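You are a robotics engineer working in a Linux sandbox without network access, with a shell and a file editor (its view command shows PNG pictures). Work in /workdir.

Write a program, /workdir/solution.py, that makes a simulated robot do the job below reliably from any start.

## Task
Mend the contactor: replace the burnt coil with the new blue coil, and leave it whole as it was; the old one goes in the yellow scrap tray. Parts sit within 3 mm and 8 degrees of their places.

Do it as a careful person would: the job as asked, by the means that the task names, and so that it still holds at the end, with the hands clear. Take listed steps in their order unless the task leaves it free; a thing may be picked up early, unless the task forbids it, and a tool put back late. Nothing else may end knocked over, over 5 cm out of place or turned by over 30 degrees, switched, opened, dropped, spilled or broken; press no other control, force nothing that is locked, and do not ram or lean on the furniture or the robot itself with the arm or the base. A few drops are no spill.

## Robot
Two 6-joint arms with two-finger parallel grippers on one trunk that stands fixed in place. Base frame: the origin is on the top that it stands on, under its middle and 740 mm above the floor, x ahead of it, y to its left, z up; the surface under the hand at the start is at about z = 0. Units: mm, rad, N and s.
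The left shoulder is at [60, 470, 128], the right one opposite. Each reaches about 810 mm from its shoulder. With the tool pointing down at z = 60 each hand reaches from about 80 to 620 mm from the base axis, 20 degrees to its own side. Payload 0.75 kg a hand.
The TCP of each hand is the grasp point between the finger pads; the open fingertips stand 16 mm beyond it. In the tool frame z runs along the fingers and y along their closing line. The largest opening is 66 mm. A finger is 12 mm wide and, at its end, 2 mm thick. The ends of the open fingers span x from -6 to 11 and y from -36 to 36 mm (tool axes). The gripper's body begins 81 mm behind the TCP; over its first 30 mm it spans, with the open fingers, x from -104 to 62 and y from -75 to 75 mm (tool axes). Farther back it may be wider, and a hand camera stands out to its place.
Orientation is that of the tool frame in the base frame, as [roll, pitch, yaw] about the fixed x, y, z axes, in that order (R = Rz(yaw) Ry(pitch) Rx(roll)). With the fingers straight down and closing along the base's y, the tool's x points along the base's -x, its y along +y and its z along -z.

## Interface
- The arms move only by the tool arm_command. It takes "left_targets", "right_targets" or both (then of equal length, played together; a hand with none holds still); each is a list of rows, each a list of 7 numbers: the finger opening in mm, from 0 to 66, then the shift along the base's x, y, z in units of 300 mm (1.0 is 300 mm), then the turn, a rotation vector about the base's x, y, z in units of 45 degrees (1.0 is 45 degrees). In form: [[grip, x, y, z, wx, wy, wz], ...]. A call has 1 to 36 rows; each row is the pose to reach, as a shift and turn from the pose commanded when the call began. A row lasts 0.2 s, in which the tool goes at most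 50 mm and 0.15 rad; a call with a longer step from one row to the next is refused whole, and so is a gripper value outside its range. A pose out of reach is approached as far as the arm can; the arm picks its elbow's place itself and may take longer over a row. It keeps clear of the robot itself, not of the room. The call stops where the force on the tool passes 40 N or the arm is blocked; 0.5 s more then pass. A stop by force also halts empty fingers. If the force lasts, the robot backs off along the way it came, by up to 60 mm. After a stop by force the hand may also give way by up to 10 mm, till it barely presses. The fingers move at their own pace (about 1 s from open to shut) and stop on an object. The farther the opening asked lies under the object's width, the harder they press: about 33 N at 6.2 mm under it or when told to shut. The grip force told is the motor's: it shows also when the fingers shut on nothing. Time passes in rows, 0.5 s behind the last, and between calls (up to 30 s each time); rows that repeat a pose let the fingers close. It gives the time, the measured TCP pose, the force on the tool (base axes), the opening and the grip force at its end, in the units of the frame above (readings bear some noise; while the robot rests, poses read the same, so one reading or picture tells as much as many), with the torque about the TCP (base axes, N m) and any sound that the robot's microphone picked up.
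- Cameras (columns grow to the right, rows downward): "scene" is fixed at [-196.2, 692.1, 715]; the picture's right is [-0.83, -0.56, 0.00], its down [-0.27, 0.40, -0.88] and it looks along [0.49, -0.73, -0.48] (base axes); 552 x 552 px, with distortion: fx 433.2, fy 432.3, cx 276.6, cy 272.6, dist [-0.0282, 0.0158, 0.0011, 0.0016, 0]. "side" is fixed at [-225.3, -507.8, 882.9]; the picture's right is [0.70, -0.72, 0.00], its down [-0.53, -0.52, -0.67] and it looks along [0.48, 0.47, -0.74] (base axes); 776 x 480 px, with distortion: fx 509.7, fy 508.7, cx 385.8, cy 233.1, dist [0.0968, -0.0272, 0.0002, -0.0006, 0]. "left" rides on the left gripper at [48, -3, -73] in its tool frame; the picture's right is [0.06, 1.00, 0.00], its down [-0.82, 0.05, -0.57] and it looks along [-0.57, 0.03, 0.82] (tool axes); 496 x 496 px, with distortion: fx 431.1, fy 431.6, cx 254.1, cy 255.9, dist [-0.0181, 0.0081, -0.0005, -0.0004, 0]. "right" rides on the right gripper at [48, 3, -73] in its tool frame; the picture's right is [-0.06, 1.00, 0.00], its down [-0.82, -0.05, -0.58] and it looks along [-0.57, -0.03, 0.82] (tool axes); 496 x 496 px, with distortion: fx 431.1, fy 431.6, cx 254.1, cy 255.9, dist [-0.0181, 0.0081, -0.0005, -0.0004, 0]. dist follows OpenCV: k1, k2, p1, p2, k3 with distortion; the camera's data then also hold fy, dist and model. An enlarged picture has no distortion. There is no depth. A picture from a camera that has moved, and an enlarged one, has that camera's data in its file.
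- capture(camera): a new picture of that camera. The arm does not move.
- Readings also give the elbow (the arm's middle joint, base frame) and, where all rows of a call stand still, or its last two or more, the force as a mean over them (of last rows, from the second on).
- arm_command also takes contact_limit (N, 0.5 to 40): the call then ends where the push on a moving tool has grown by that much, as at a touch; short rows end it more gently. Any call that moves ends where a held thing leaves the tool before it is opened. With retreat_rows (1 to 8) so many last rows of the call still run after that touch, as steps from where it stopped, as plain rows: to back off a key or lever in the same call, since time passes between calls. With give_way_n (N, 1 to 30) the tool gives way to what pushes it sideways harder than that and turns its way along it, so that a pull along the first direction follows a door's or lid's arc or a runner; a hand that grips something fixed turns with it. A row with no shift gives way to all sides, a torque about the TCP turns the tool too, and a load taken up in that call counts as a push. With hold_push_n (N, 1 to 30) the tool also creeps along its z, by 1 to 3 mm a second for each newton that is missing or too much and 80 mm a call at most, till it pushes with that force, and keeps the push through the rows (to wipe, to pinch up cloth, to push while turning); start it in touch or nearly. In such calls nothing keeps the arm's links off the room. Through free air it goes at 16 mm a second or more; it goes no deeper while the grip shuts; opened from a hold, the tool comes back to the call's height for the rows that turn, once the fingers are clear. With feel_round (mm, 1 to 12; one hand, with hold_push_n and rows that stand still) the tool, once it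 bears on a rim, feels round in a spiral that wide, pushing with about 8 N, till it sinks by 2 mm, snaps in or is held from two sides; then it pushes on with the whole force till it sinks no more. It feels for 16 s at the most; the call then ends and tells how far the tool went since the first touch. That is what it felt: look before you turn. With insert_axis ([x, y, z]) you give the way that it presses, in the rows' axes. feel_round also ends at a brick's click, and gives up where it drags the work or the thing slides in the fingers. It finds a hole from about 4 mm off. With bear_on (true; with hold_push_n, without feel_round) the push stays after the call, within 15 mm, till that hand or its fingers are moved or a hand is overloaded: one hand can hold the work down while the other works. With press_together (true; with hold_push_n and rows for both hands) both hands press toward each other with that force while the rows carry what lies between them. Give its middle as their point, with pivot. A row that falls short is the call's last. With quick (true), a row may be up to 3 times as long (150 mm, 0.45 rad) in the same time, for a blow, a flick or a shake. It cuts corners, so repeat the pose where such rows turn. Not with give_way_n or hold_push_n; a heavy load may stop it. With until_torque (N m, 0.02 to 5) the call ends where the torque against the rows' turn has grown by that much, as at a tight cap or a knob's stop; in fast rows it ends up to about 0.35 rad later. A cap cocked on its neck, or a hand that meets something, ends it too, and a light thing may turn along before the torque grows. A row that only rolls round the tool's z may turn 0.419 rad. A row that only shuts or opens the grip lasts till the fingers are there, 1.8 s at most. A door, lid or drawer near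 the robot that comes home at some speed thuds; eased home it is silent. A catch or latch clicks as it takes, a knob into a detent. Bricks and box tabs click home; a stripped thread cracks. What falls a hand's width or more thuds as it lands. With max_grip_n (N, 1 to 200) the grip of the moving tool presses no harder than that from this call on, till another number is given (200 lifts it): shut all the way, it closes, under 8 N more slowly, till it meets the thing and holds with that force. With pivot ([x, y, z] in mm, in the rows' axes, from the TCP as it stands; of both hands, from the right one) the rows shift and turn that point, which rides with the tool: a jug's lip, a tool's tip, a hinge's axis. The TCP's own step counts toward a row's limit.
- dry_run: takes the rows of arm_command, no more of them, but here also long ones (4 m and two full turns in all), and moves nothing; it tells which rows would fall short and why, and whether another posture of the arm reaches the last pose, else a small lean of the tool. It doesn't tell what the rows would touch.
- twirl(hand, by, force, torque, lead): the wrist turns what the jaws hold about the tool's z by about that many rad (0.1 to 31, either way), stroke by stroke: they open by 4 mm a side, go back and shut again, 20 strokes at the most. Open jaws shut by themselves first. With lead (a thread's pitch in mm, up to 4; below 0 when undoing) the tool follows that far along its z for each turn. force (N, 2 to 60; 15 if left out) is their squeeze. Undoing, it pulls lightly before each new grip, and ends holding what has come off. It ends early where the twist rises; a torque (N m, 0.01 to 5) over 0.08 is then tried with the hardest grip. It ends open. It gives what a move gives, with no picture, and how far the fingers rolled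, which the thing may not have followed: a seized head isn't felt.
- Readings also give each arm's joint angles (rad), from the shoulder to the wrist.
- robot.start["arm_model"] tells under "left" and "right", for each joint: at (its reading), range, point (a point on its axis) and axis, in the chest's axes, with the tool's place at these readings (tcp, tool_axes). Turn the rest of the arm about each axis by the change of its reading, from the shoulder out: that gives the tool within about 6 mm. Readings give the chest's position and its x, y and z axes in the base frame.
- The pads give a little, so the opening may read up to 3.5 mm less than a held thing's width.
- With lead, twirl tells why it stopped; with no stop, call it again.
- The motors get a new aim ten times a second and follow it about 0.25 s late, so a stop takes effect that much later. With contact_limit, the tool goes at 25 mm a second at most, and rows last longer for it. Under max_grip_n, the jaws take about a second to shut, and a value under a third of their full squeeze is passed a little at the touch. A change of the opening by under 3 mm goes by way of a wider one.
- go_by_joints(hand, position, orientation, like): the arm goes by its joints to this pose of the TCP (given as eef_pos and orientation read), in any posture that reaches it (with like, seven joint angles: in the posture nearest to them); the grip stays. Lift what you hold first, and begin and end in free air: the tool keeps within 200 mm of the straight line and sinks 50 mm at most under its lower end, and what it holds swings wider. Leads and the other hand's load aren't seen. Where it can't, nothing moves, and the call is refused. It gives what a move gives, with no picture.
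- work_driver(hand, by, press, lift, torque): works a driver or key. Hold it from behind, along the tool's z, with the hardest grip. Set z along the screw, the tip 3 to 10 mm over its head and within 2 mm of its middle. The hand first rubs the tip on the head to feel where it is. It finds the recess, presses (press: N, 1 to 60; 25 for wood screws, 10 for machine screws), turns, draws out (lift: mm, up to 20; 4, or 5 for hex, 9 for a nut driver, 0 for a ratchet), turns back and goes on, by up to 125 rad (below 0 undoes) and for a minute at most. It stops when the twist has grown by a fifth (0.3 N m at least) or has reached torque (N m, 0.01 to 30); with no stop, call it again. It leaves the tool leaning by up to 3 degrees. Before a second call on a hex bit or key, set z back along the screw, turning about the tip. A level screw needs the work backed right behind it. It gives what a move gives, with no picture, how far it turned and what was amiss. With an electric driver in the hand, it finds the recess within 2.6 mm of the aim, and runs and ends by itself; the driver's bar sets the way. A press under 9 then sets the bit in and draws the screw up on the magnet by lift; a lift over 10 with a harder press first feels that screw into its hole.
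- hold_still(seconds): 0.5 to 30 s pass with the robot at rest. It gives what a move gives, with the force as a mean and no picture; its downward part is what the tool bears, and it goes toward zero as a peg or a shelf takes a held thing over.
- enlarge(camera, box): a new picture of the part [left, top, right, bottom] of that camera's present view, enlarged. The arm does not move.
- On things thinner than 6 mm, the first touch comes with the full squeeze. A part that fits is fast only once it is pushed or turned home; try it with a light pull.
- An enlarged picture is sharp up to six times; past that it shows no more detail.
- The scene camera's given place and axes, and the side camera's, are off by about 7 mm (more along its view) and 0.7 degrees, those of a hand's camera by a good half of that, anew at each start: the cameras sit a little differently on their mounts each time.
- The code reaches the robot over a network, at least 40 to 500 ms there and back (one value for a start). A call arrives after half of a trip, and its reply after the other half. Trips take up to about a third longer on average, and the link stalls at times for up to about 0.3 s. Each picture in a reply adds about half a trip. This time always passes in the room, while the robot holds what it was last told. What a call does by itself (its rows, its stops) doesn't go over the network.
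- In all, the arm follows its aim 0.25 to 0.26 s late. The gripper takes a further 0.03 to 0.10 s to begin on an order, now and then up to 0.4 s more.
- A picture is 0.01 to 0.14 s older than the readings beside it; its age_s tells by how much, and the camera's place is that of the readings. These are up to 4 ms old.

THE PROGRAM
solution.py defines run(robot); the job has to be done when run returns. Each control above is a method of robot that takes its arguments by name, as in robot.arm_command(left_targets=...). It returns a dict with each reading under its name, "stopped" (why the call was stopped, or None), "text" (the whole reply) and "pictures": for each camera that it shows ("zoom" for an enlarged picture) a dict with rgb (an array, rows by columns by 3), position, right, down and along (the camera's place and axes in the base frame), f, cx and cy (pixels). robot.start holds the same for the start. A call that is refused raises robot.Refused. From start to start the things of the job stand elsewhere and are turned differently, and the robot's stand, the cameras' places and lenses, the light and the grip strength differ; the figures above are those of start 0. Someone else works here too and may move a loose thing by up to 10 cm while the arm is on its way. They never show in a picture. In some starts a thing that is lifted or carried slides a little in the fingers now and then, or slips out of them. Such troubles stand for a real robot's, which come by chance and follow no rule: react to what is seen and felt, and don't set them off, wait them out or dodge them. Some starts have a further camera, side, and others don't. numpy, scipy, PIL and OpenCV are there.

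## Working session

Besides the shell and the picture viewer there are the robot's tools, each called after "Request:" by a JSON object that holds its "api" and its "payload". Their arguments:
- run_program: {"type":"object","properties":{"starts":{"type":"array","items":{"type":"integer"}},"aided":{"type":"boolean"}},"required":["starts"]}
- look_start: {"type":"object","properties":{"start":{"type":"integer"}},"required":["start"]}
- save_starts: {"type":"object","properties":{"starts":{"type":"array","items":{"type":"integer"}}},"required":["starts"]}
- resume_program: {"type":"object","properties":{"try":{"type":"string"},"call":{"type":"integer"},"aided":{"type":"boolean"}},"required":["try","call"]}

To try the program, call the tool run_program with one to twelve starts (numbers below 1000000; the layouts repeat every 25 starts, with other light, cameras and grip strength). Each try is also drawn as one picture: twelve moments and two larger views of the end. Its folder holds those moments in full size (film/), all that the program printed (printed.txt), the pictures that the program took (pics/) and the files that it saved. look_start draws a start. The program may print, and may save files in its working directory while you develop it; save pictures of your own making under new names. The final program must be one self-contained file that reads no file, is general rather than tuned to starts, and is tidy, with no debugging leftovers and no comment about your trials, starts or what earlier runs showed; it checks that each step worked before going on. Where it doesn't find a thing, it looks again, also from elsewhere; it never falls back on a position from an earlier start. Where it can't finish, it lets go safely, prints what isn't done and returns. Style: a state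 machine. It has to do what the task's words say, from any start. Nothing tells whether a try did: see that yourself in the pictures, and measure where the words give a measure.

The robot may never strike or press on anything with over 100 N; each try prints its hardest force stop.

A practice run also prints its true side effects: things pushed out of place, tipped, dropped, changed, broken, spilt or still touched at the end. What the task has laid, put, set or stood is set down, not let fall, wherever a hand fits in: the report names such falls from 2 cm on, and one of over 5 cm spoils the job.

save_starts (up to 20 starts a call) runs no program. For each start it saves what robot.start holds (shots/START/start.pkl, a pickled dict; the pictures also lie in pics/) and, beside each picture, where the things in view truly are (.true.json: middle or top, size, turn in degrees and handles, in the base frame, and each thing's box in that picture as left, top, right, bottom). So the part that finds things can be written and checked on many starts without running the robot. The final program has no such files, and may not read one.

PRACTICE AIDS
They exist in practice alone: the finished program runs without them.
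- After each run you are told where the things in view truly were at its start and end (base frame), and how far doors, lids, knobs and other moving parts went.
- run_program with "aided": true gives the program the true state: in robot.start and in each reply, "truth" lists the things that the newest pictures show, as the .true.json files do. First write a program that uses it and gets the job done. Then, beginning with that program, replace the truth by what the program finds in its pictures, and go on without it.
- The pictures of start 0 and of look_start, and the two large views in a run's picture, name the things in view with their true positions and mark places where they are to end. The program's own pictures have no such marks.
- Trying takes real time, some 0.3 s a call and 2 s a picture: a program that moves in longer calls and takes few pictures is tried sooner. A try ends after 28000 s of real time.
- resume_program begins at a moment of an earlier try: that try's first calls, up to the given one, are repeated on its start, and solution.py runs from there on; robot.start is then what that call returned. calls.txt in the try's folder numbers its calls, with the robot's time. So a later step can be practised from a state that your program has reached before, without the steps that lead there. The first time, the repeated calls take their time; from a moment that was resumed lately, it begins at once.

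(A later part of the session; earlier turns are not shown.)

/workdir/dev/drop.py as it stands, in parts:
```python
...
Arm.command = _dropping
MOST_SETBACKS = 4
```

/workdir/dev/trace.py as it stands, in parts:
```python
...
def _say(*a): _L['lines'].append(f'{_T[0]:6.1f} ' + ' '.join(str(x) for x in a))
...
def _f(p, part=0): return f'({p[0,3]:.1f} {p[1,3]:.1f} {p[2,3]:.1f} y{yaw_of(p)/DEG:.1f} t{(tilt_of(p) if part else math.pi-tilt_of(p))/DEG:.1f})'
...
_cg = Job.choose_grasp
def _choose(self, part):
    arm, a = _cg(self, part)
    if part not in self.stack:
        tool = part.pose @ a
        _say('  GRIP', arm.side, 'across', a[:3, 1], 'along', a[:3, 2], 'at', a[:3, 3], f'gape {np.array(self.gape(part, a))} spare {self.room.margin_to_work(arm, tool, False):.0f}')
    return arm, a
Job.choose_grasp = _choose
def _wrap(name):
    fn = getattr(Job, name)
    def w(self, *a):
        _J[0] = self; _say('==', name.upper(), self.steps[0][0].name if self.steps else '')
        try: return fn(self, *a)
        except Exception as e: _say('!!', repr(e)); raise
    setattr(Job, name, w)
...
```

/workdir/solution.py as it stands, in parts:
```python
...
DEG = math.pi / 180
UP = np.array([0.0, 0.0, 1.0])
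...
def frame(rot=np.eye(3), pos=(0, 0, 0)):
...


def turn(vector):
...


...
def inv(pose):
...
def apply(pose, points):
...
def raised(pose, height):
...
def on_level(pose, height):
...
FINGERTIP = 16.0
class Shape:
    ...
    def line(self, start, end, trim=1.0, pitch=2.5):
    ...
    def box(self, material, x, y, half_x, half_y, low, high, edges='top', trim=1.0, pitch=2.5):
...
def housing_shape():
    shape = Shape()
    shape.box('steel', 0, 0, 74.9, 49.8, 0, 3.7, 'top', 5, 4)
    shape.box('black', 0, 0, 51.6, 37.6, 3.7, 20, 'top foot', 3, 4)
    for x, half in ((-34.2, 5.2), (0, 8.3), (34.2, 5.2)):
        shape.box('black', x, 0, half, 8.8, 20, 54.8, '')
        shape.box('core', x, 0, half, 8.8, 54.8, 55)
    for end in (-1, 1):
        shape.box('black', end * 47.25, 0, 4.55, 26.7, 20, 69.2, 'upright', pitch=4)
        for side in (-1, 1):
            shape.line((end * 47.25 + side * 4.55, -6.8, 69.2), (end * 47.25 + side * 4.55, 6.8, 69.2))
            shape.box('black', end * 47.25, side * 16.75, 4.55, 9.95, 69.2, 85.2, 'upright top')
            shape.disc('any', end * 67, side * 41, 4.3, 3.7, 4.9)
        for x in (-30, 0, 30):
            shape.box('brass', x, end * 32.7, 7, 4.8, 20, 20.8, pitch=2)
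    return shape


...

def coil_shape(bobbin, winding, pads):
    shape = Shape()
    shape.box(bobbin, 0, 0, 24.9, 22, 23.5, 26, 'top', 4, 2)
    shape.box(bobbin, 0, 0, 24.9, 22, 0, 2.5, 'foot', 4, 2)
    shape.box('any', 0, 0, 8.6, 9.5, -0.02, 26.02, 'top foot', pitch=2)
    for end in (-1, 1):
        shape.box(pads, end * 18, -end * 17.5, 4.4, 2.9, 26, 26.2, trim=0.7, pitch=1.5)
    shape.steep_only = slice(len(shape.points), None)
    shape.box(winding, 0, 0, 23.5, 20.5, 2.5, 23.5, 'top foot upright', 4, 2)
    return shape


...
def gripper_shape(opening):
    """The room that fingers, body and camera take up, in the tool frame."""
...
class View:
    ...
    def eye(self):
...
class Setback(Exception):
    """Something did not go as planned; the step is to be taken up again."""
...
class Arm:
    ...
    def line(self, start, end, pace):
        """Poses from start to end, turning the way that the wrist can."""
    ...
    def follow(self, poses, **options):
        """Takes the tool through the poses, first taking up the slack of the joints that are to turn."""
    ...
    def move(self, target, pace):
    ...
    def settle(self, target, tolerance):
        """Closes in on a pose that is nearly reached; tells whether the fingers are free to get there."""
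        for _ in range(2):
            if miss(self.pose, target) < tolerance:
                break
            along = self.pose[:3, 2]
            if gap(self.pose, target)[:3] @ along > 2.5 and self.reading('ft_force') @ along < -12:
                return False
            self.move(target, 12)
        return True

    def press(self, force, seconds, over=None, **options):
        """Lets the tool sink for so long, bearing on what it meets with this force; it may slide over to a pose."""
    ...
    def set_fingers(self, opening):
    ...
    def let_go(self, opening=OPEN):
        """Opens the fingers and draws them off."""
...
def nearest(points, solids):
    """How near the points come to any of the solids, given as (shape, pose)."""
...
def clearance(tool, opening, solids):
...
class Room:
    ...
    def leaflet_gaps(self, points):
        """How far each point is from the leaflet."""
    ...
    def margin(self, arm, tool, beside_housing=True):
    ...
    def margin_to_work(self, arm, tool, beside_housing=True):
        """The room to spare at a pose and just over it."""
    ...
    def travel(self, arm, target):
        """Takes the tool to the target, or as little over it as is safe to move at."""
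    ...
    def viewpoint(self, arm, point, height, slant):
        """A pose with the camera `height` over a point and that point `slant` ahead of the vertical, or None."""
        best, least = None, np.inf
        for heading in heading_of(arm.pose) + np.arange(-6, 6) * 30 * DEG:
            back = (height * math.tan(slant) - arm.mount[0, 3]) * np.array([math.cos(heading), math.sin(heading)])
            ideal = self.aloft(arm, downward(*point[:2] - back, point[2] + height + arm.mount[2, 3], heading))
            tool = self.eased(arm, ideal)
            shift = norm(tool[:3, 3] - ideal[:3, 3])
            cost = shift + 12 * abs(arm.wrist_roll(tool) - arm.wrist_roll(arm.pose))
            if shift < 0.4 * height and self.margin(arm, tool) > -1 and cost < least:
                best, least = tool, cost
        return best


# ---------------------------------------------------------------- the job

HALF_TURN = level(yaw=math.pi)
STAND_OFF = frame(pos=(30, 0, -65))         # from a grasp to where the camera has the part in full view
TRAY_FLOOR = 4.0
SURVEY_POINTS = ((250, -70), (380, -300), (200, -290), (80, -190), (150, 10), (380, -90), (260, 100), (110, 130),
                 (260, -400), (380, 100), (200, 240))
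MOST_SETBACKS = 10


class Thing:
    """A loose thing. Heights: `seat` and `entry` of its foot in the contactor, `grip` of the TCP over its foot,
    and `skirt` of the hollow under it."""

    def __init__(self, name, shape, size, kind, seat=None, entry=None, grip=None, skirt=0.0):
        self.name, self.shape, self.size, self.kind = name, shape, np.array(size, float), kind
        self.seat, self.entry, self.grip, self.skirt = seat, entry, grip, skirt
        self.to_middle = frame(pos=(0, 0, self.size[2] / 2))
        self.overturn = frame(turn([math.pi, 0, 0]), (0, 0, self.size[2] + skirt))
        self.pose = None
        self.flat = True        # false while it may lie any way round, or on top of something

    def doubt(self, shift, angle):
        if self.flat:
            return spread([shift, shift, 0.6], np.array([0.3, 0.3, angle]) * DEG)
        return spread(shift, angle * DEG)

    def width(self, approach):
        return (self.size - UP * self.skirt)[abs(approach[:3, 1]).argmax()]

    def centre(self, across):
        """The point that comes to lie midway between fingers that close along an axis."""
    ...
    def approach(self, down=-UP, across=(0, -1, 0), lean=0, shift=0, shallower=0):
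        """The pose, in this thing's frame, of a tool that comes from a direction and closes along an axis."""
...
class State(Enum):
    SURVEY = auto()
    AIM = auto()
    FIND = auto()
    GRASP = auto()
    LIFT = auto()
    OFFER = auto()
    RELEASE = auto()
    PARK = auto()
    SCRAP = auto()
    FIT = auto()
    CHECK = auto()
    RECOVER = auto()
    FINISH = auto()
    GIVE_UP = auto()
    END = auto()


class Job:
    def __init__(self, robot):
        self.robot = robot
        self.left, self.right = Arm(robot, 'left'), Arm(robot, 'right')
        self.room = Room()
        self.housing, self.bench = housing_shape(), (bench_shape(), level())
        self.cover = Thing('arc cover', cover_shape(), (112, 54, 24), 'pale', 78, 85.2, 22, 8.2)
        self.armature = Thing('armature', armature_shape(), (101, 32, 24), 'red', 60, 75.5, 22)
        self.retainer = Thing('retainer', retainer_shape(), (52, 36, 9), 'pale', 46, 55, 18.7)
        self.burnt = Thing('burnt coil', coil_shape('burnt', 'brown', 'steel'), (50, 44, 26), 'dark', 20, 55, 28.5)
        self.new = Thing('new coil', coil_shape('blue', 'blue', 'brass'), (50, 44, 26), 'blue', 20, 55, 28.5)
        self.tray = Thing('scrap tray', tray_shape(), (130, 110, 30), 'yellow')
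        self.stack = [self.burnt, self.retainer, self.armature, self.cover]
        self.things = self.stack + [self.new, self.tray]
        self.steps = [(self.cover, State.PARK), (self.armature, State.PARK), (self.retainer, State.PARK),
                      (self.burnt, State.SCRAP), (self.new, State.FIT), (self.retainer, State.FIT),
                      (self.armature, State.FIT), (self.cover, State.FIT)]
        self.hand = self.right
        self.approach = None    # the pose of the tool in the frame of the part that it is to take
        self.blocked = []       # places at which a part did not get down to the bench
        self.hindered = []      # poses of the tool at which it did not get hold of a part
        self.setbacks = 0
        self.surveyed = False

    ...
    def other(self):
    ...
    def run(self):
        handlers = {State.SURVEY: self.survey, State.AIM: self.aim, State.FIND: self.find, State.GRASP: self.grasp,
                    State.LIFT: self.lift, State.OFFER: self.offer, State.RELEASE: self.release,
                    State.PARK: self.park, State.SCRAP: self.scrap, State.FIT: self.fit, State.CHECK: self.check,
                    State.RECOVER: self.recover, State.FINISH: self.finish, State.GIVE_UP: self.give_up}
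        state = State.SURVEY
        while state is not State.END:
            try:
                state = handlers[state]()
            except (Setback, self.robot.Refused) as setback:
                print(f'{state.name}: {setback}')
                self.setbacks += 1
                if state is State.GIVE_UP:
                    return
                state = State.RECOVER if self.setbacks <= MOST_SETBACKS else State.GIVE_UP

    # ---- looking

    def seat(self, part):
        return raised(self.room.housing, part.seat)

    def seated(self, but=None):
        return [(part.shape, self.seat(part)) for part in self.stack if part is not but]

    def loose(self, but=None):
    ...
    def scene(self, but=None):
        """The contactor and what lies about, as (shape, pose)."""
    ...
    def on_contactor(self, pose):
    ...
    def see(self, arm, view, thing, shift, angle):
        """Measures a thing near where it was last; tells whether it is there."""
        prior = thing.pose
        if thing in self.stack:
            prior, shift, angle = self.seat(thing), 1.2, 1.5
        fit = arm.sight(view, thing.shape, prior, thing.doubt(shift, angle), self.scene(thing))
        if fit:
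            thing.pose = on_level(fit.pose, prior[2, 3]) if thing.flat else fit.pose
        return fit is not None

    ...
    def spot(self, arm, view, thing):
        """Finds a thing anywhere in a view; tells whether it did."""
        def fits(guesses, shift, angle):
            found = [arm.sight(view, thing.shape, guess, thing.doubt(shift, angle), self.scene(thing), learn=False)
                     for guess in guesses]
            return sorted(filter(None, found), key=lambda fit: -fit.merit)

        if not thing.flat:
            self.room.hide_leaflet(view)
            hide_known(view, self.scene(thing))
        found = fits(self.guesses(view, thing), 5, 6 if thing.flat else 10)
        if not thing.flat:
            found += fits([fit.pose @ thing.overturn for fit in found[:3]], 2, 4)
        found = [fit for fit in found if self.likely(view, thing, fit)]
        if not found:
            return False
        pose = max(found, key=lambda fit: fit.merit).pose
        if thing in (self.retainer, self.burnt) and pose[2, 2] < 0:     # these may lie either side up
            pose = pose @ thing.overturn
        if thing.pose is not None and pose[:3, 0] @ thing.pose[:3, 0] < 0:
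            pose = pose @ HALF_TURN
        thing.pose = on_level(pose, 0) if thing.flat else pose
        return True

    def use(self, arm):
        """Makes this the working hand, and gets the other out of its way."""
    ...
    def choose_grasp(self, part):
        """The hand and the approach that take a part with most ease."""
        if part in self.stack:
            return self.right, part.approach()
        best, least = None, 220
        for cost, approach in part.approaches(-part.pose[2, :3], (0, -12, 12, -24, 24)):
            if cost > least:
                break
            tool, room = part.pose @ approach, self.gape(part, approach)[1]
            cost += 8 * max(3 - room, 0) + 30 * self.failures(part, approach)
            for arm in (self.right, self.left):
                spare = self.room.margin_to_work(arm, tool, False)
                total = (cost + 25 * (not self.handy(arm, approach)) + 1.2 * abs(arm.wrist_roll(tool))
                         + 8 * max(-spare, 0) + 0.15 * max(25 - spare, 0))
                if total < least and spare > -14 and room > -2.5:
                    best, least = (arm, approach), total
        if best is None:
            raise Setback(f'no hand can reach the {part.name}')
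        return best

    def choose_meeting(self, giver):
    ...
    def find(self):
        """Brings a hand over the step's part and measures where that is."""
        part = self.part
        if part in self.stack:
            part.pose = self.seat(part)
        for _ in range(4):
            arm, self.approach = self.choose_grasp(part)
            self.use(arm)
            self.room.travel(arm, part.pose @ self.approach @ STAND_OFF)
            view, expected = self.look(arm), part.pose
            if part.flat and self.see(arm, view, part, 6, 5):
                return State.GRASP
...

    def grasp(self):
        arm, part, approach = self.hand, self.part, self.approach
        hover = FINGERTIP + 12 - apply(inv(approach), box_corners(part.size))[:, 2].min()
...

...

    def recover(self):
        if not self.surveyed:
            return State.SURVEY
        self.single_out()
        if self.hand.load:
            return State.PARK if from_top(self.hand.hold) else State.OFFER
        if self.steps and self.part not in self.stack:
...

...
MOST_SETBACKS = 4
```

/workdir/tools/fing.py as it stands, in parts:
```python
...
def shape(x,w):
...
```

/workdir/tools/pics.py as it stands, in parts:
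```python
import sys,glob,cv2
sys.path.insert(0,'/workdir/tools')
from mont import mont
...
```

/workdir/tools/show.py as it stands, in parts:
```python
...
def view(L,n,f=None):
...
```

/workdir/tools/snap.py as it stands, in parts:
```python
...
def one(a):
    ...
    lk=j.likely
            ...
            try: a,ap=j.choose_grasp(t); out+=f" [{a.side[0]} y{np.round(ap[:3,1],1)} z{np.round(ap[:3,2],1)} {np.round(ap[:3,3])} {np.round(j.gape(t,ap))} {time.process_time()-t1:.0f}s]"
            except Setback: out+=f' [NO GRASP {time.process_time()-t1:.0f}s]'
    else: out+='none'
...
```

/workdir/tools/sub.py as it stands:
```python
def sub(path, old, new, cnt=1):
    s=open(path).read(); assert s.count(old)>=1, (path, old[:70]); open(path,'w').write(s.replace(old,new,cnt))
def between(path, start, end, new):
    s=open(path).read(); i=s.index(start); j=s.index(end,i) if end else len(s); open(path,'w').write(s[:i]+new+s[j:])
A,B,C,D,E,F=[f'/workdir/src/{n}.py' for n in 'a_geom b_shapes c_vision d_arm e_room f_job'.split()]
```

View /workdir/view/a.png

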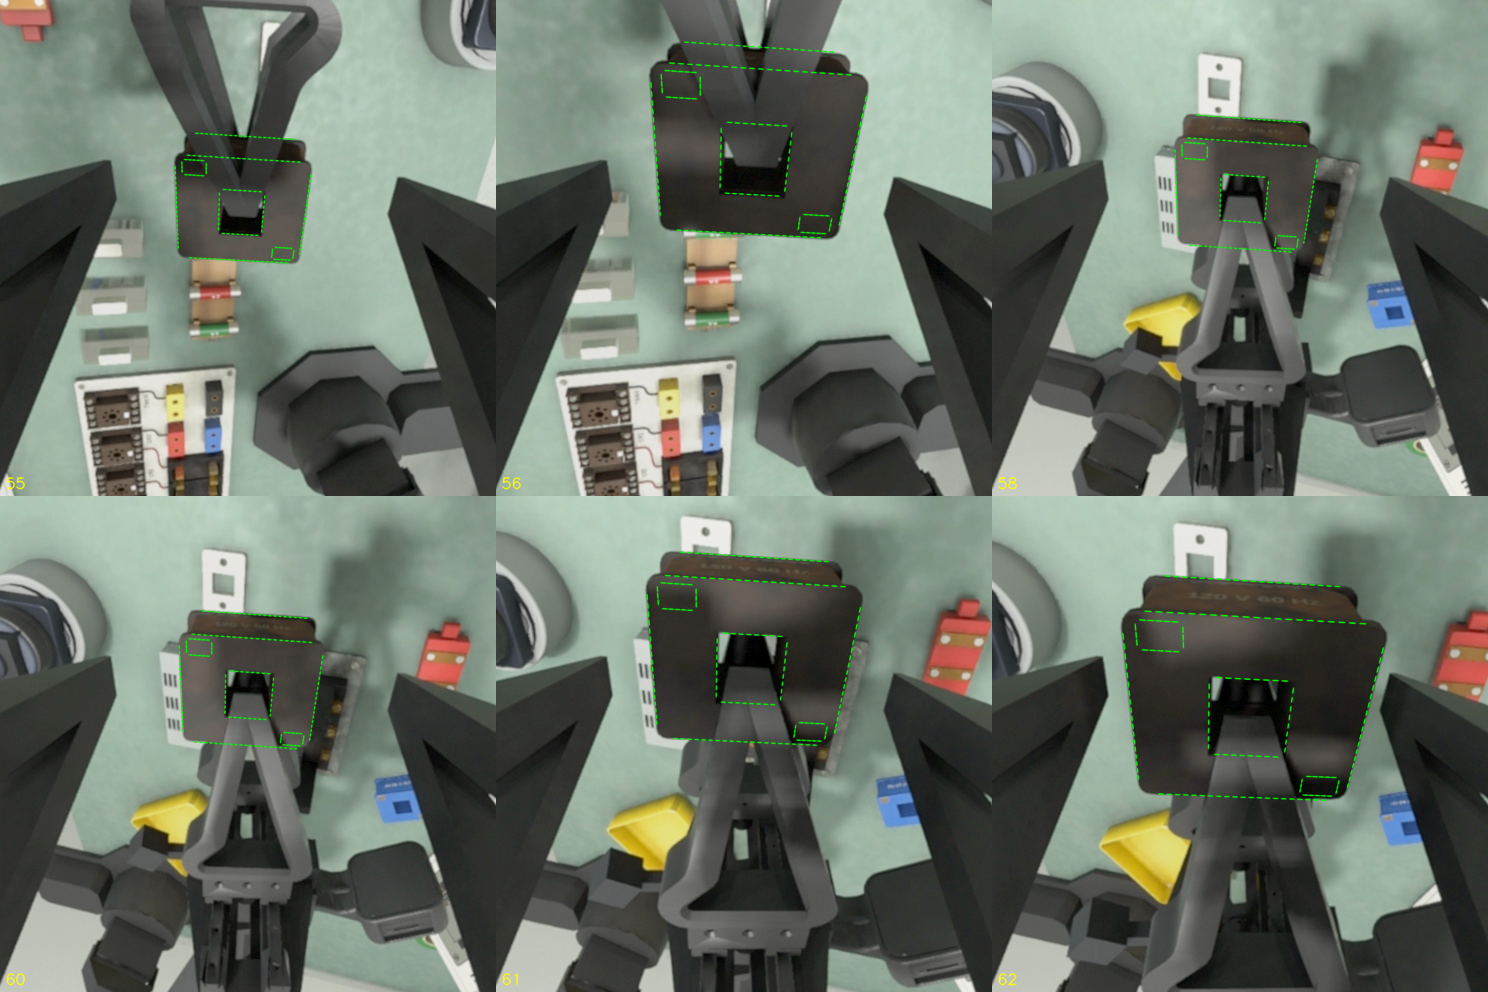

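```bash
cd /workdir && rm -rf src_v4 && cp -r src src_v4 && cat > /tmp/e1.py <<'E'
import sys; sys.path.insert(0,'/workdir/tools')
from sub import *
sub(B,"def coil_shape(bobbin, winding, pads):","def coil_shape(bobbin, winding, pads=None):")
sub(B,"""    for end in (-1, 1):
        shape.box(pads,""","""    for end in (-1, 1) if pads else ():
        shape.box(pads,""")
sub(F,"""        self.pose = None
        self.flat = True        # false while it may lie any way round, or on top of something
""","""        self.pose = None
        self.flat = True            # false while it may lie any way round, or on top of something
        self.reversible = False     # whether either side may be up

    def found_at(self, pose):
        \"\"\"Of the poses that look like this one, takes the upright one that is nearest to the last.\"\"\"
        last = pose if self.pose is None else self.pose
        twins = [pose, pose @ self.overturn] if self.reversible else [pose]
        pose = max(twins + [twin @ HALF_TURN for twin in twins],
                   key=lambda twin: 6 * twin[2, 2] + 2 * twin[:3, 0] @ last[:3, 0] + twin[:3, 2] @ last[:3, 2])
        self.pose = on_level(pose, 0) if self.flat else pose
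""")
between(F,"        if thing in (self.retainer, self.burnt) and pose[2, 2] < 0:","        return True\n\n    def use(","""        if thing is self.burnt and pose[2, 2] < 0.7:    # as scrap it may go either side up
            thing.shape, thing.reversible = coil_shape('burnt', 'brown'), True
        sunk, sight = min(apply(pose, thing.shape.points)[:, 2].min(), 0), pose[:3, 3] - view.eye
        thing.found_at(frame(pos=-sight * sunk / sight[2]) @ pose)
""")
sub(F,"""        self.stack = [self.burnt, self.retainer""","""        self.retainer.reversible = True
        self.stack = [self.burnt, self.retainer""")
sub(F,"""        prior = thing.pose
        if thing in self.stack:
            prior, shift, angle = self.seat(thing), 1.2, 1.5
        fit = arm.sight(view, thing.shape, prior, thing.doubt(shift, angle), self.scene(thing))
""","""        prior, others = thing.pose, self.scene(thing)
        if thing in self.stack:
            prior, shift, angle = self.seat(thing), 1.2, 1.5
        if thing is self.other.load:
            held = inv(self.other.hold)
            others.append((gripper_shape(thing.width(held)), prior @ held))
        fit = arm.sight(view, thing.shape, prior, thing.doubt(shift, angle), others)
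""")
# drag
sub(F,"    GRASP = auto()\n","    DRAG = auto()\n    GRASP = auto()\n")
between(F,"        handlers = {State.SURVEY","    # ---- looking","""        handlers = {State.SURVEY: self.survey, State.AIM: self.aim, State.FIND: self.find, State.DRAG: self.drag,
                    State.GRASP: self.grasp, State.LIFT: self.lift, State.OFFER: self.offer,
                    State.RELEASE: self.release, State.PARK: self.park, State.SCRAP: self.scrap, State.FIT: self.fit,
                    State.CHECK: self.check, State.RECOVER: self.recover, State.FINISH: self.finish,
                    State.GIVE_UP: self.give_up}
        state = State.SURVEY
        while state is not State.END:
            try:
                state = handlers[state]()
            except (Setback, self.robot.Refused) as setback:
                print(f'{state.name}: {setback}')
                state = State.END if state is State.GIVE_UP else State.RECOVER

""")
sub(F,"""    def recover(self):
        if not self.surveyed:""","""    def recover(self):
        \"\"\"Takes stock after a setback: sets down what is held, or looks for the part anew.\"\"\"
        self.setbacks += 1
        if self.setbacks > MOST_SETBACKS:
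            return State.GIVE_UP
        if not self.surveyed:""")
sub(F,'''"""The hand and the approach that take a part with most ease."""''','''"""The hand and the approach that take a part with most ease, or None."""''')
sub(F,"""        if best is None:
            raise Setback(f'no hand can reach the {part.name}')
        return best
""","""        return best

    def choose_drag(self, part):
        \"\"\"A hand, its pose with the fingertips just over a part, and the shift that gives that part more room.\"\"\"
        points, others = apply(part.pose, part.shape.points), self.scene(part)

        def room(shift):
            return sum(min(nearest(moved, others), self.room.leaflet_gaps(moved).min(), 25)
                       for moved in (points + share * shift for share in (0.2, 0.5, 1)))

        def ease(arm, tool, shift):
            end = frame(pos=shift) @ tool
            return min(self.room.margin_to_work(arm, tool), self.room.margin(arm, end),
                       clearance(tool, DRAG_OPENING, others) - 3, 5) + 0.3 * room(shift) - 10 * tool[2, 2]
        down = -part.pose[2, :3]
        along = np.eye(3)[np.argmax(part.size * (abs(down) < 0.75))]
        tools = [part.pose @ part.approach(down, side * along, lean) for side in (-1, 1) for lean in range(-30, 31, 15)]
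        tools = [raised(tool, points[:, 2].max() + 10 - apply(tool, UP * FINGERTIP)[2]) for tool in tools]
        shifts = sorted((turn(UP * yaw * DEG) @ (DRAG_LENGTH, 0, 0) for yaw in range(0, 360, 20)), key=room)[-3:]
        return max(itertools.product((self.right, self.left), tools, shifts), key=lambda way: ease(*way))
""")
sub(F,"""            arm, self.approach = self.choose_grasp(part)
""","""            choice = self.choose_grasp(part)
            if (choice is None or len(self.hindered) > 1) and not self.on_contactor(part.pose):
                return State.DRAG
            if choice is None:
                raise Setback(f'no hand can reach the {part.name}')
            arm, self.approach = choice
""")
sub(F,"""    def grasp(self):
""","""    def drag(self):
        \"\"\"Sets the fingertips on a part that is hemmed in, and slides it out into the open.\"\"\"
        part = self.part
        arm, tool, shift = self.choose_drag(part)
        self.hindered.clear()
        if self.room.margin(arm, tool) < -14:
            raise Setback(f'no hand can reach the {part.name}')
        self.use(arm)
        self.room.travel(arm, tool)
        arm.set_fingers(DRAG_OPENING)
        arm.move(tool, 8)
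        arm.settle(tool, 2)
        arm.press(4, 2.4)
        arm.follow(arm.line(arm.pose, frame(pos=shift) @ arm.pose, 4), hold_push_n=4, insert_axis=[0, 0, -1])
        arm.let_go()
        part.pose, part.flat = frame(pos=shift) @ part.pose, False
        return State.RECOVER

    def grasp(self):
""")
sub(F,"MOST_SETBACKS = 10\n","DRAG_OPENING, DRAG_LENGTH = 26.0, 45.0\nMOST_SETBACKS = 10\n")
# tracer
sub('/workdir/dev/trace.py',"""    arm, a = _cg(self, part)
""","""    r = _cg(self, part)
    if r is None: _say('  GRIP none'); return None
    arm, a = r
""")
sub('/workdir/dev/trace.py',"def _wrap(name):","""_cd = Job.choose_drag
def _chd(self, part):
    r = _cd(self, part); _say('  GRIP drag', r[0].side, _f(r[1]), r[2], f'margin {self.room.margin(r[0], r[1]):.0f}'); return r
Job.choose_drag = _chd
def _wrap(name):""")
sub('/workdir/tools/snap.py',"except Setback: out+=f' [NO GRASP {time.process_time()-t1:.0f}s]'","except TypeError: a,tl,sh=j.choose_drag(t); out+=f' [NO GRASP {time.process_time()-t1:.0f}s drag {a.side} {np.round(tl[:3,3])} {tl[:3,2]} {np.round(sh)} m{j.room.margin(a,tl):.0f}]'")
E
python /tmp/e1.py && cat > dev/dragtest.py <<'E'


# ==== practice only: drags each part once
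_DONE = set()
_find0 = Job.find
def _find1(self):
    p = self.part
    if p not in self.stack and p.name not in _DONE:
        _DONE.add(p.name); self.hindered = [np.eye(4)] * 2
    return _find0(self)
Job.find = _find1
E
cat > build.sh <<'E'
#!/bin/bash
cd /workdir; cat src/*.py > solution.py
[ "$1" = final ] || cat dev/trace.py >> solution.py
[ -f "dev/$1.py" ] && cat "dev/$1.py" >> solution.py
python -m py_compile solution.py && wc -l solution.py
E
cd tools && G=1 OMP_NUM_THREADS=1 timeout 550 python snap.py 028_start80 028_start75 | cut -c1-230
```

```text
028_start80 v19 arc cove true [250.0, -70.0, 91.0] -90.0 0 ok  d[10. -3. -0.] t1 [r y[ 0. -1.  0.] z[-0.  0. -1.] [-3.  0. 22.] [66.  6.] 0s] |+0.85/191 +0.83/190 +0.82/187 20s
028_start80 v20 arc cove true [250.0, -70.0, 91.0] -90.0 0 ok  d[10. -3. -0.] t0 [r y[ 0. -1.  0.] z[-0.  0. -1.] [-3.  0. 22.] [66.  6.] 0s] |+0.95/275 +0.95/275 +0.95/274 18s
028_start80 v30 armature true [380.0, -41.0, 14.0] -80.0 55 none |-0.85/54 -0.66/42 -0.62/54 9s
028_start80 v31 armature true [380.0, -41.0, 14.0] -80.0 55 ok  d[ 8. -6.  2.] t54 [NO GRASP 29s drag right [381. -48.  61.] [ 0.25  0.07 -0.97] [-34. -29.   0.] m20] |-0.92/109 -0.91/105 +0.86/112 38s
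028_start80 v32 armature true [380.0, -41.0, 14.0] -80.0 55 ok  d[11. -5.  2.] t57 [NO GRASP 28s drag right [384. -47.  61.] [ 0.26  0.03 -0.97] [-34. -29.   0.] m19] |+0.82/241 +0.79/239 +0.79/243 36s
028_start80 v33 armature true [380.0, -41.0, 14.0] -80.0 55 ok  d[10. -4.  1.] t54 [NO GRASP 33s drag right [383. -46.  61.] [ 0.25  0.06 -0.97] [-34. -29.   0.] m18] |+0.81/240 +0.80/235 +0.79/243 45s
028_start80 v34 armature true [380.0, -41.0, 14.0] -80.0 55 ok  d[11. -4.  1.] t57 [NO GRASP 29s drag right [384. -46.  60.] [ 0.26  0.03 -0.97] [-34. -29.   0.] m18] |+0.84/238 +0.80/233 +0.78/234 41s
028_start75 v15 arc cove true [102.0, -71.0, 12.0] -123.0 0 ok  d[ 1. -2.  1.] t1 [r y[ 0. -1.  0.] z[-0.  0. -1.] [-3.  0. 22.] [66.  6.] 0s] |+0.97/379 +0.96/385 +0.95/383 20s
028_start75 v16 arc cove true [102.0, -71.0, 12.0] -123.0 0 ok  d[ 0. -2.  0.] t0 [r y[ 0. -1.  0.] z[-0.  0. -1.] [-3.  0. 22.] [66.  6.] 0s] |+0.93/355 +0.93/355 +0.93/354 23s
028_start75 v32 retainer true [250.0, -70.0, 51.0] -89.0 0 ok  d[-0. -4.  6.] t7 [r y[ 0. -1.  0.] z[-0.1  0.  -1. ] [-2.  0. 19.] [66. 11.] 0s] |+0.86/106 +0.87/95 +0.89/83 17s
028_start75 v33 retainer true [250.0, -70.0, 51.0] -89.0 0 ok  d[ 1. -3.  0.] t1 [r y[ 0. -1.  0.] z[-0.  0. -1.] [-3.  0. 19.] [66. 11.] 0s] |+1.00/81 +1.00/78 +0.97/77 15s
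028_start75 v43 burnt co true [395.0, -89.0, 22.0] 67.0 90 none | 15s
028_start75 v44 burnt co true [395.0, -89.0, 22.0] 67.0 90 none |-0.73/67 -0.70/40 -0.66/44 15s
028_start75 v46 burnt co true [395.0, -89.0, 22.0] 67.0 90 ok  d[ 2. -5.  2.] t88 [r y[ 0.  0. -1.] z[-0.1  1.   0. ] [ -2. -16.  13.] [66.  8.] 2s] |+0.85/160 +0.85/161 +0.87/144 16s
028_start75 v48 burnt co true [395.0, -89.0, 22.0] 67.0 90 ok  d[ 0. -5.  2.] t90 [r y[ 0.  0. -1.] z[-0.1  1.   0. ] [ -1. -16.  13.] [66.  9.] 1s] |+0.95/150 +0.95/149 +0.95/148 19s
028_start75 v49 burnt co true [395.0, -89.0, 22.0] 67.0 90 ok  d[ 1. -5.  2.] t91 [r y[0. 0. 1.] z[-0.1 -1.   0. ] [-1. 16. 13.] [66.  8.] 1s] |+0.96/146 +0.95/148 +0.95/146 15s
028_start75 v69 burnt co true [253.0, 37.0, 25.0] 79.0 90 ok  d[ 0. -1.  1.] t90 [r y[0. 1. 0.] z[-1.  0.  0.] [15.  0. 10.] [66. 10.] 1s] |+0.97/150 +0.97/149 +0.95/151 18s
028_start75 v71 burnt co true [253.0, 37.0, 25.0] 79.0 90 ok  d[-0. -1.  0.] t90 [l y[0. 1. 0.] z[-1.  0.  0.] [15.  0. 10.] [66. 11.] 1s] |+0.92/145 +0.92/145 +0.86/171 17s
028_start75 v72 burnt co true [253.0, 37.0, 25.0] 79.0 90 ok  d[ 1. -1. -0.] t90 [r y[0. 1. 0.] z[-1.  0.  0.] [15.  0. 10.] [66. 10.] 1s] |+0.97/146 +0.97/146 +0.96/146 14s
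028_start75 v73 burnt co true [253.0, 37.0, 25.0] 79.0 90 ok  d[ 0. -1. -0.] t90 [l y[0. 1. 0.] z[-1.  0.  0.] [15.  0. 10.] [66. 11.] 1s] |+0.92/146 +0.92/145 +0.92/145 18s
028_start75 v74 burnt co true [253.0, 37.0, 25.0] 79.0 90 ok  d[ 1. -1. -0.] t90 [r y[0. 1. 0.] z[-1.  0.  0.] [15.  0. 10.] [66. 10.] 1s] |+0.96/144 +0.95/143 +0.95/143 15s
```

```bash
cd /workdir && ./build.sh dragtest
```

```text
2000 solution.py
```

Request:
{"api": "run_program", "payload": {"starts": [58,62], "aided": true}}

```text
start 58: the program ran to its end; ended at 1359 s after 481 calls; force stops 0; side effects: none; picture: runs/029_start58/film.png
truly, at the start (base frame, mm): new blue coil middle [113.0, -33.0, 13.0], turned 64.0 degrees; white coil retainer middle [250.0, -70.0, 51.0], turned -90.0 degrees; red armature middle [250.0, -70.0, 72.0], turned -90.0 degrees; grey arc cover middle [250.0, -70.0, 90.0], turned -90.0 degrees; burnt coil middle [250.0, -70.0, 33.0], turned -90.0 degrees; scrap tray top [329.0, -310.0, 4.0], turned -56.0 degrees; clear fuse cover middle [320.0, 330.0, 18.0], turned -90.0 degrees; yellow scrap tray middle [329.0, -310.0, 15.0], turned -56.0 degrees; leaflet middle [554.0, 510.0, 133.0], turned -90.0 degrees; green fuse middle [220.0, 317.0, 15.0], turned -90.0 degrees; clear fuse cover middle [320.0, 270.0, 18.0], turned -90.0 degrees; red fuse middle [220.0, 271.0, 15.0], turned -90.0 degrees; clear fuse cover middle [320.0, 210.0, 18.0], turned -90.0 degrees; green fuse middle [220.0, 225.0, 15.0], turned -90.0 degrees; insulating tape middle [495.0, -400.0, 10.0], turned 90.0 degrees
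truly, at the end (base frame, mm): new blue coil middle [250.0, -69.0, 33.0], turned 90.0 degrees; white coil retainer middle [250.0, -69.0, 51.0], turned -90.0 degrees; red armature middle [250.0, -69.0, 72.0], turned -90.0 degrees; grey arc cover middle [250.0, -70.0, 90.0], turned -90.0 degrees; burnt coil middle [329.0, -309.0, 17.0], turned -116.0 degrees; scrap tray top [329.0, -310.0, 4.0], turned -56.0 degrees; clear fuse cover middle [320.0, 330.0, 18.0], turned -90.0 degrees; yellow scrap tray middle [329.0, -310.0, 15.0], turned -56.0 degrees; green fuse middle [220.0, 317.0, 15.0], turned -90.0 degrees; clear fuse cover middle [320.0, 270.0, 18.0], turned -90.0 degrees; red fuse middle [220.0, 271.0, 15.0], turned -90.0 degrees; clear fuse cover middle [320.0, 210.0, 18.0], turned -90.0 degrees; green fuse middle [220.0, 225.0, 15.0], turned -90.0 degrees; insulating tape middle [495.0, -400.0, 10.0], turned 90.0 degrees; leaflet middle [554.0, 510.0, 133.0], turned -90.0 degrees; marker pen middle [595.0, -470.0, 9.0], turned 115.0 degrees
RECOVER: cannot find the armature
The contactor is mended and the burnt coil lies in the scrap tray.

start 62: the program ran to its end; ended at 720 s after 386 calls; force stops 0; side effects: none; picture: runs/029_start62/film.png
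truly, at the start (base frame, mm): new blue coil middle [358.0, -85.0, 13.0], turned 78.0 degrees; white coil retainer middle [250.0, -20.0, 51.0], turned -90.0 degrees; grey arc cover middle [250.0, -20.0, 90.0], turned -90.0 degrees; burnt coil middle [250.0, -20.0, 33.0], turned -90.0 degrees; scrap tray top [204.0, -217.0, 4.0], turned -90.0 degrees; leaflet middle [523.0, -55.0, 133.0], turned -84.0 degrees; clear fuse cover middle [320.0, 260.0, 18.0], turned -90.0 degrees; yellow scrap tray middle [204.0, -217.0, 15.0], turned -90.0 degrees; green fuse middle [220.0, 275.0, 15.0], turned -90.0 degrees; clear fuse cover middle [320.0, 320.0, 18.0], turned -90.0 degrees; red fuse middle [220.0, 321.0, 15.0], turned -90.0 degrees; insulating tape middle [495.0, -350.0, 10.0], turned 90.0 degrees; clear fuse cover middle [320.0, 380.0, 18.0], turned -90.0 degrees; green fuse middle [220.0, 367.0, 15.0], turned -90.0 degrees
truly, at the end (base frame, mm): new blue coil middle [250.0, -19.0, 33.0], turned 90.0 degrees; white coil retainer middle [250.0, -19.0, 51.0], turned -90.0 degrees; red armature middle [250.0, -20.0, 72.0], turned -90.0 degrees; grey arc cover middle [250.0, -20.0, 90.0], turned -90.0 degrees; burnt coil middle [204.0, -215.0, 17.0], turned -90.0 degrees; scrap tray top [204.0, -217.0, 4.0], turned -90.0 degrees; clear fuse cover middle [320.0, 380.0, 18.0], turned -90.0 degrees; clear fuse cover middle [320.0, 320.0, 18.0], turned -90.0 degrees; green fuse middle [220.0, 367.0, 15.0], turned -90.0 degrees; red fuse middle [220.0, 321.0, 15.0], turned -90.0 degrees; clear fuse cover middle [320.0, 260.0, 18.0], turned -90.0 degrees; green fuse middle [220.0, 275.0, 15.0], turned -90.0 degrees; insulating tape middle [495.0, -350.0, 10.0],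 turned 90.0 degrees; yellow scrap tray middle [204.0, -217.0, 15.0], turned -90.0 degrees; leaflet middle [554.0, 560.0, 133.0], turned -90.0 degrees; marker pen middle [595.0, -420.0, 9.0], turned 115.0 degrees
The contactor is mended and the burnt coil lies in the scrap tray.
```

```bash
cd /workdir && for r in 58 62; do echo "## $r"; awk '/== DRAG/{p=1} /== AIM/{p=0} p' runs/029_start$r/trace.txt | grep -E "==|GRIP|TRUE|hold|SPOT|!!" | cut -c1-170; done | head -90
```

```text
## 58
  24.7 == DRAG new coil
  24.7   GRIP drag right (115.8 -37.3 52.2 y153.3 t0.0) [ -7.8 -44.3   0. ] margin 9
  37.7  r #22 cmd n12 g26 (115.6 -38.5 42.7 y153.1 t0.2) o26.1 F [-1.1 -2.   4.3] hold=4  
  40.8  r #23 cmd n12 g26 (109.9 -78.4 42.6 y153.1 t0.7) o25.4 F [0.  5.8 5.6] hold=4  
  43.6 == RECOVER new coil
  50.9       TRUE new blue coil [102.0, -86.0, 13.0] 61.0 0
  50.9   SPOT v9 new coil (101.3 -89.2 13.5 y60.6 t0.2) 13s
 266.4 == DRAG retainer
 266.4   GRIP drag right (142.7 -70.6 35.0 y179.6 t0.0) [-45.   0.   0.] margin 24
 279.9  r #184 cmd n12 g26 (142.7 -70.6 25.0 y179.5 t0.5) o26.1 F [0.4 0.8 3.2] hold=4  
 283.0  r #185 cmd n12 g26 (102.7 -68.7 25.1 y179.3 t0.9) o26.1 F [1.5 4.5 3.7] hold=4  
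 286.0 == RECOVER retainer
 292.4       TRUE white coil retainer [95.0, -84.0, 5.0] -90.0 0
 292.4   SPOT v52 retainer (94.9 -86.6 5.1 y-90.5 t1.3) 13s
 356.3 == DRAG armature
 356.3   GRIP drag right (143.3 -187.7 50.0 y179.8 t0.0) [ -7.8 -44.3   0. ] margin 39
 367.9  r #230 cmd n12 g26 (144.5 -186.8 38.5 y179.7 t0.3) o25.8 F [ 0.1 -0.5  6.9] hold=4  
 370.9  r #231 cmd n12 g26 (136.7 -227.4 38.6 y179.9 t1.2) o25.8 F [1.4 5.8 3.8] hold=4  
 378.2 == RECOVER armature
 383.2       TRUE red armature [80.0, -227.0, 122.0] -91.0 1
 383.2   SPOT v65 armature no 19s
 404.6       TRUE red armature [45.0, -223.0, 193.0] -91.0 1
 404.6   SPOT v66 armature no 17s
 404.6       TRUE red armature [45.0, -223.0, 196.0] -91.0 1
 427.0       TRUE red armature [158.0, -284.0, 195.0] 179.0 2
 427.0   SPOT v68 armature no 15s
 427.0       TRUE red armature [157.0, -285.0, 195.0] 179.0 2
 445.2       TRUE red armature [245.0, -124.0, 188.0] 179.0 1
 445.2   SPOT v70 armature no 17s
 469.9       TRUE red armature [305.0, -397.0, 209.0] -90.0 3
 469.9   SPOT v71 armature no 5s
 481.1       TRUE red armature [42.0, -258.0, 194.0] -30.0 3
 481.1   SPOT v72 armature no 17s
 501.8       TRUE red armature [120.0, -245.0, 191.0] -120.0 2
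 501.8   SPOT v73 armature no 15s
 519.4       TRUE red armature [174.0, -20.0, 189.0] -120.0 1
 519.4   SPOT v74 armature no 17s
 540.6       TRUE red armature [217.0, -322.0, 193.0] -149.0 1
 540.6   SPOT v75 armature no 13s
 558.7       TRUE red armature [104.0, -64.0, 190.0] -29.0 0
 558.7   SPOT v76 armature no 15s
 577.6       TRUE red armature [292.0, -299.0, 192.0] -89.0 1
 577.6   SPOT v77 armature no 14s
 593.9       TRUE red armature [305.0, -129.0, 188.0] -59.0 0
 593.9   SPOT v78 armature no 17s
 613.0       TRUE red armature [215.0, 18.0, 191.0] -30.0 1
 613.0   SPOT v79 armature no 15s
 630.2       TRUE red armature [116.0, 37.0, 189.0] 0.0 1
 630.2   SPOT v80 armature no 13s
 646.5       TRUE red armature [304.0, -21.0, 196.0] -29.0 1
 646.5   SPOT v81 armature no 15s
 667.6       TRUE red armature [308.0, -398.0, 202.0] -90.0 3
 667.6   SPOT v82 armature no 0s
 667.6 !! Setback('cannot find the armature')
 667.6 == RECOVER armature
 677.8       TRUE red armature [106.0, -274.0, 119.0] -29.0 2
 677.8   SPOT v83 armature no 20s
 700.6       TRUE red armature [46.0, -229.0, 189.0] -90.0 1
 700.6   SPOT v84 armature no 17s
 700.6       TRUE red armature [46.0, -228.0, 191.0] -90.0 1
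 722.6       TRUE red armature [156.0, -282.0, 194.0] 180.0 1
 722.6   SPOT v86 armature no 14s
 722.6       TRUE red armature [156.0, -283.0, 195.0] 180.0 1
 739.5       TRUE red armature [243.0, -122.0, 188.0] 180.0 1
 739.5   SPOT v88 armature no 16s
 764.2       TRUE red armature [305.0, -398.0, 210.0] -90.0 5
 764.2   SPOT v89 armature no 3s
 774.1       TRUE red armature [39.0, -256.0, 194.0] -30.0 2
 774.1   SPOT v90 armature no 15s
 792.5       TRUE red armature [122.0, -245.0, 191.0] -119.0 2
 792.5   SPOT v91 armature no 14s
 809.8       TRUE red armature [172.0, -21.0, 188.0] -120.0 1
 809.8   SPOT v92 armature no 17s
 831.3       TRUE red armature [216.0, -323.0, 193.0] -149.0 1
 831.3   SPOT v93 armature no 16s
 852.8       TRUE red armature [106.0, -64.0, 190.0] -29.0 2
 852.8   SPOT v94 armature (135.6 -41.0 18.5 y-30.5 t75.4) 19s
1259.7 == DRAG arc cover
1259.7   GRIP drag right (143.8 39.6 50.0 y179.7 t0.0) [-22.5 -39.    0. ] margin 36
1271.0  r #439 cmd n12 g26 (144.3 40.7 40.4 y-180.0 t0.7) o26.1 F [ 0.5 -0.4  2.1] hold=4  
1274.0  r #440 cmd n12 g26 (126.7 3.6 40.3 y179.9 t0.9) o25.6 F [2.2 6.6 5.2] hold=4  
1277.1 == RECOVER arc cover
1284.3       TRUE grey arc cover [120.0, -8.0, 12.0] -90.0 0
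1284.3   SPOT v133 arc cover (120.8 -11.0 12.2 y-90.8 t0.3) 16s
## 62
 164.1 == DRAG new coil
 164.1   GRIP drag right (361.1 -91.7 52.2 y167.0 t0.0) [ -7.8 -44.3   0. ] margin 13
 178.8  r #124 cmd n12 g26 (364.2 -89.2 41.8 y167.0 t0.9) o26.2 F [0.4 1.4 7.5] hold=4  
 181.9  r #125 cmd n12 g26 (353.1 -130.3 41.8 y167.3 t1.3) o25.7 F [3.8 5.8 5.9] hold=4  
```

```bash
cd /workdir && cat > /tmp/e2.py <<'E'
import sys; sys.path.insert(0,'/workdir/tools')
from sub import *
sub(F,"""        arm.let_go()
        part.pose, part.flat = frame(pos=shift) @ part.pose, False
""","""        part.pose, part.flat = frame(pos=shift) @ part.pose, False
        arm.move(raised(arm.pose, 30), 8)
""")
sub('/workdir/dev/drop.py',"MOST_SETBACKS = 4","MOST_SETBACKS = 7")
E
python /tmp/e2.py && ./build.sh drop
```

```text
2028 solution.py
```

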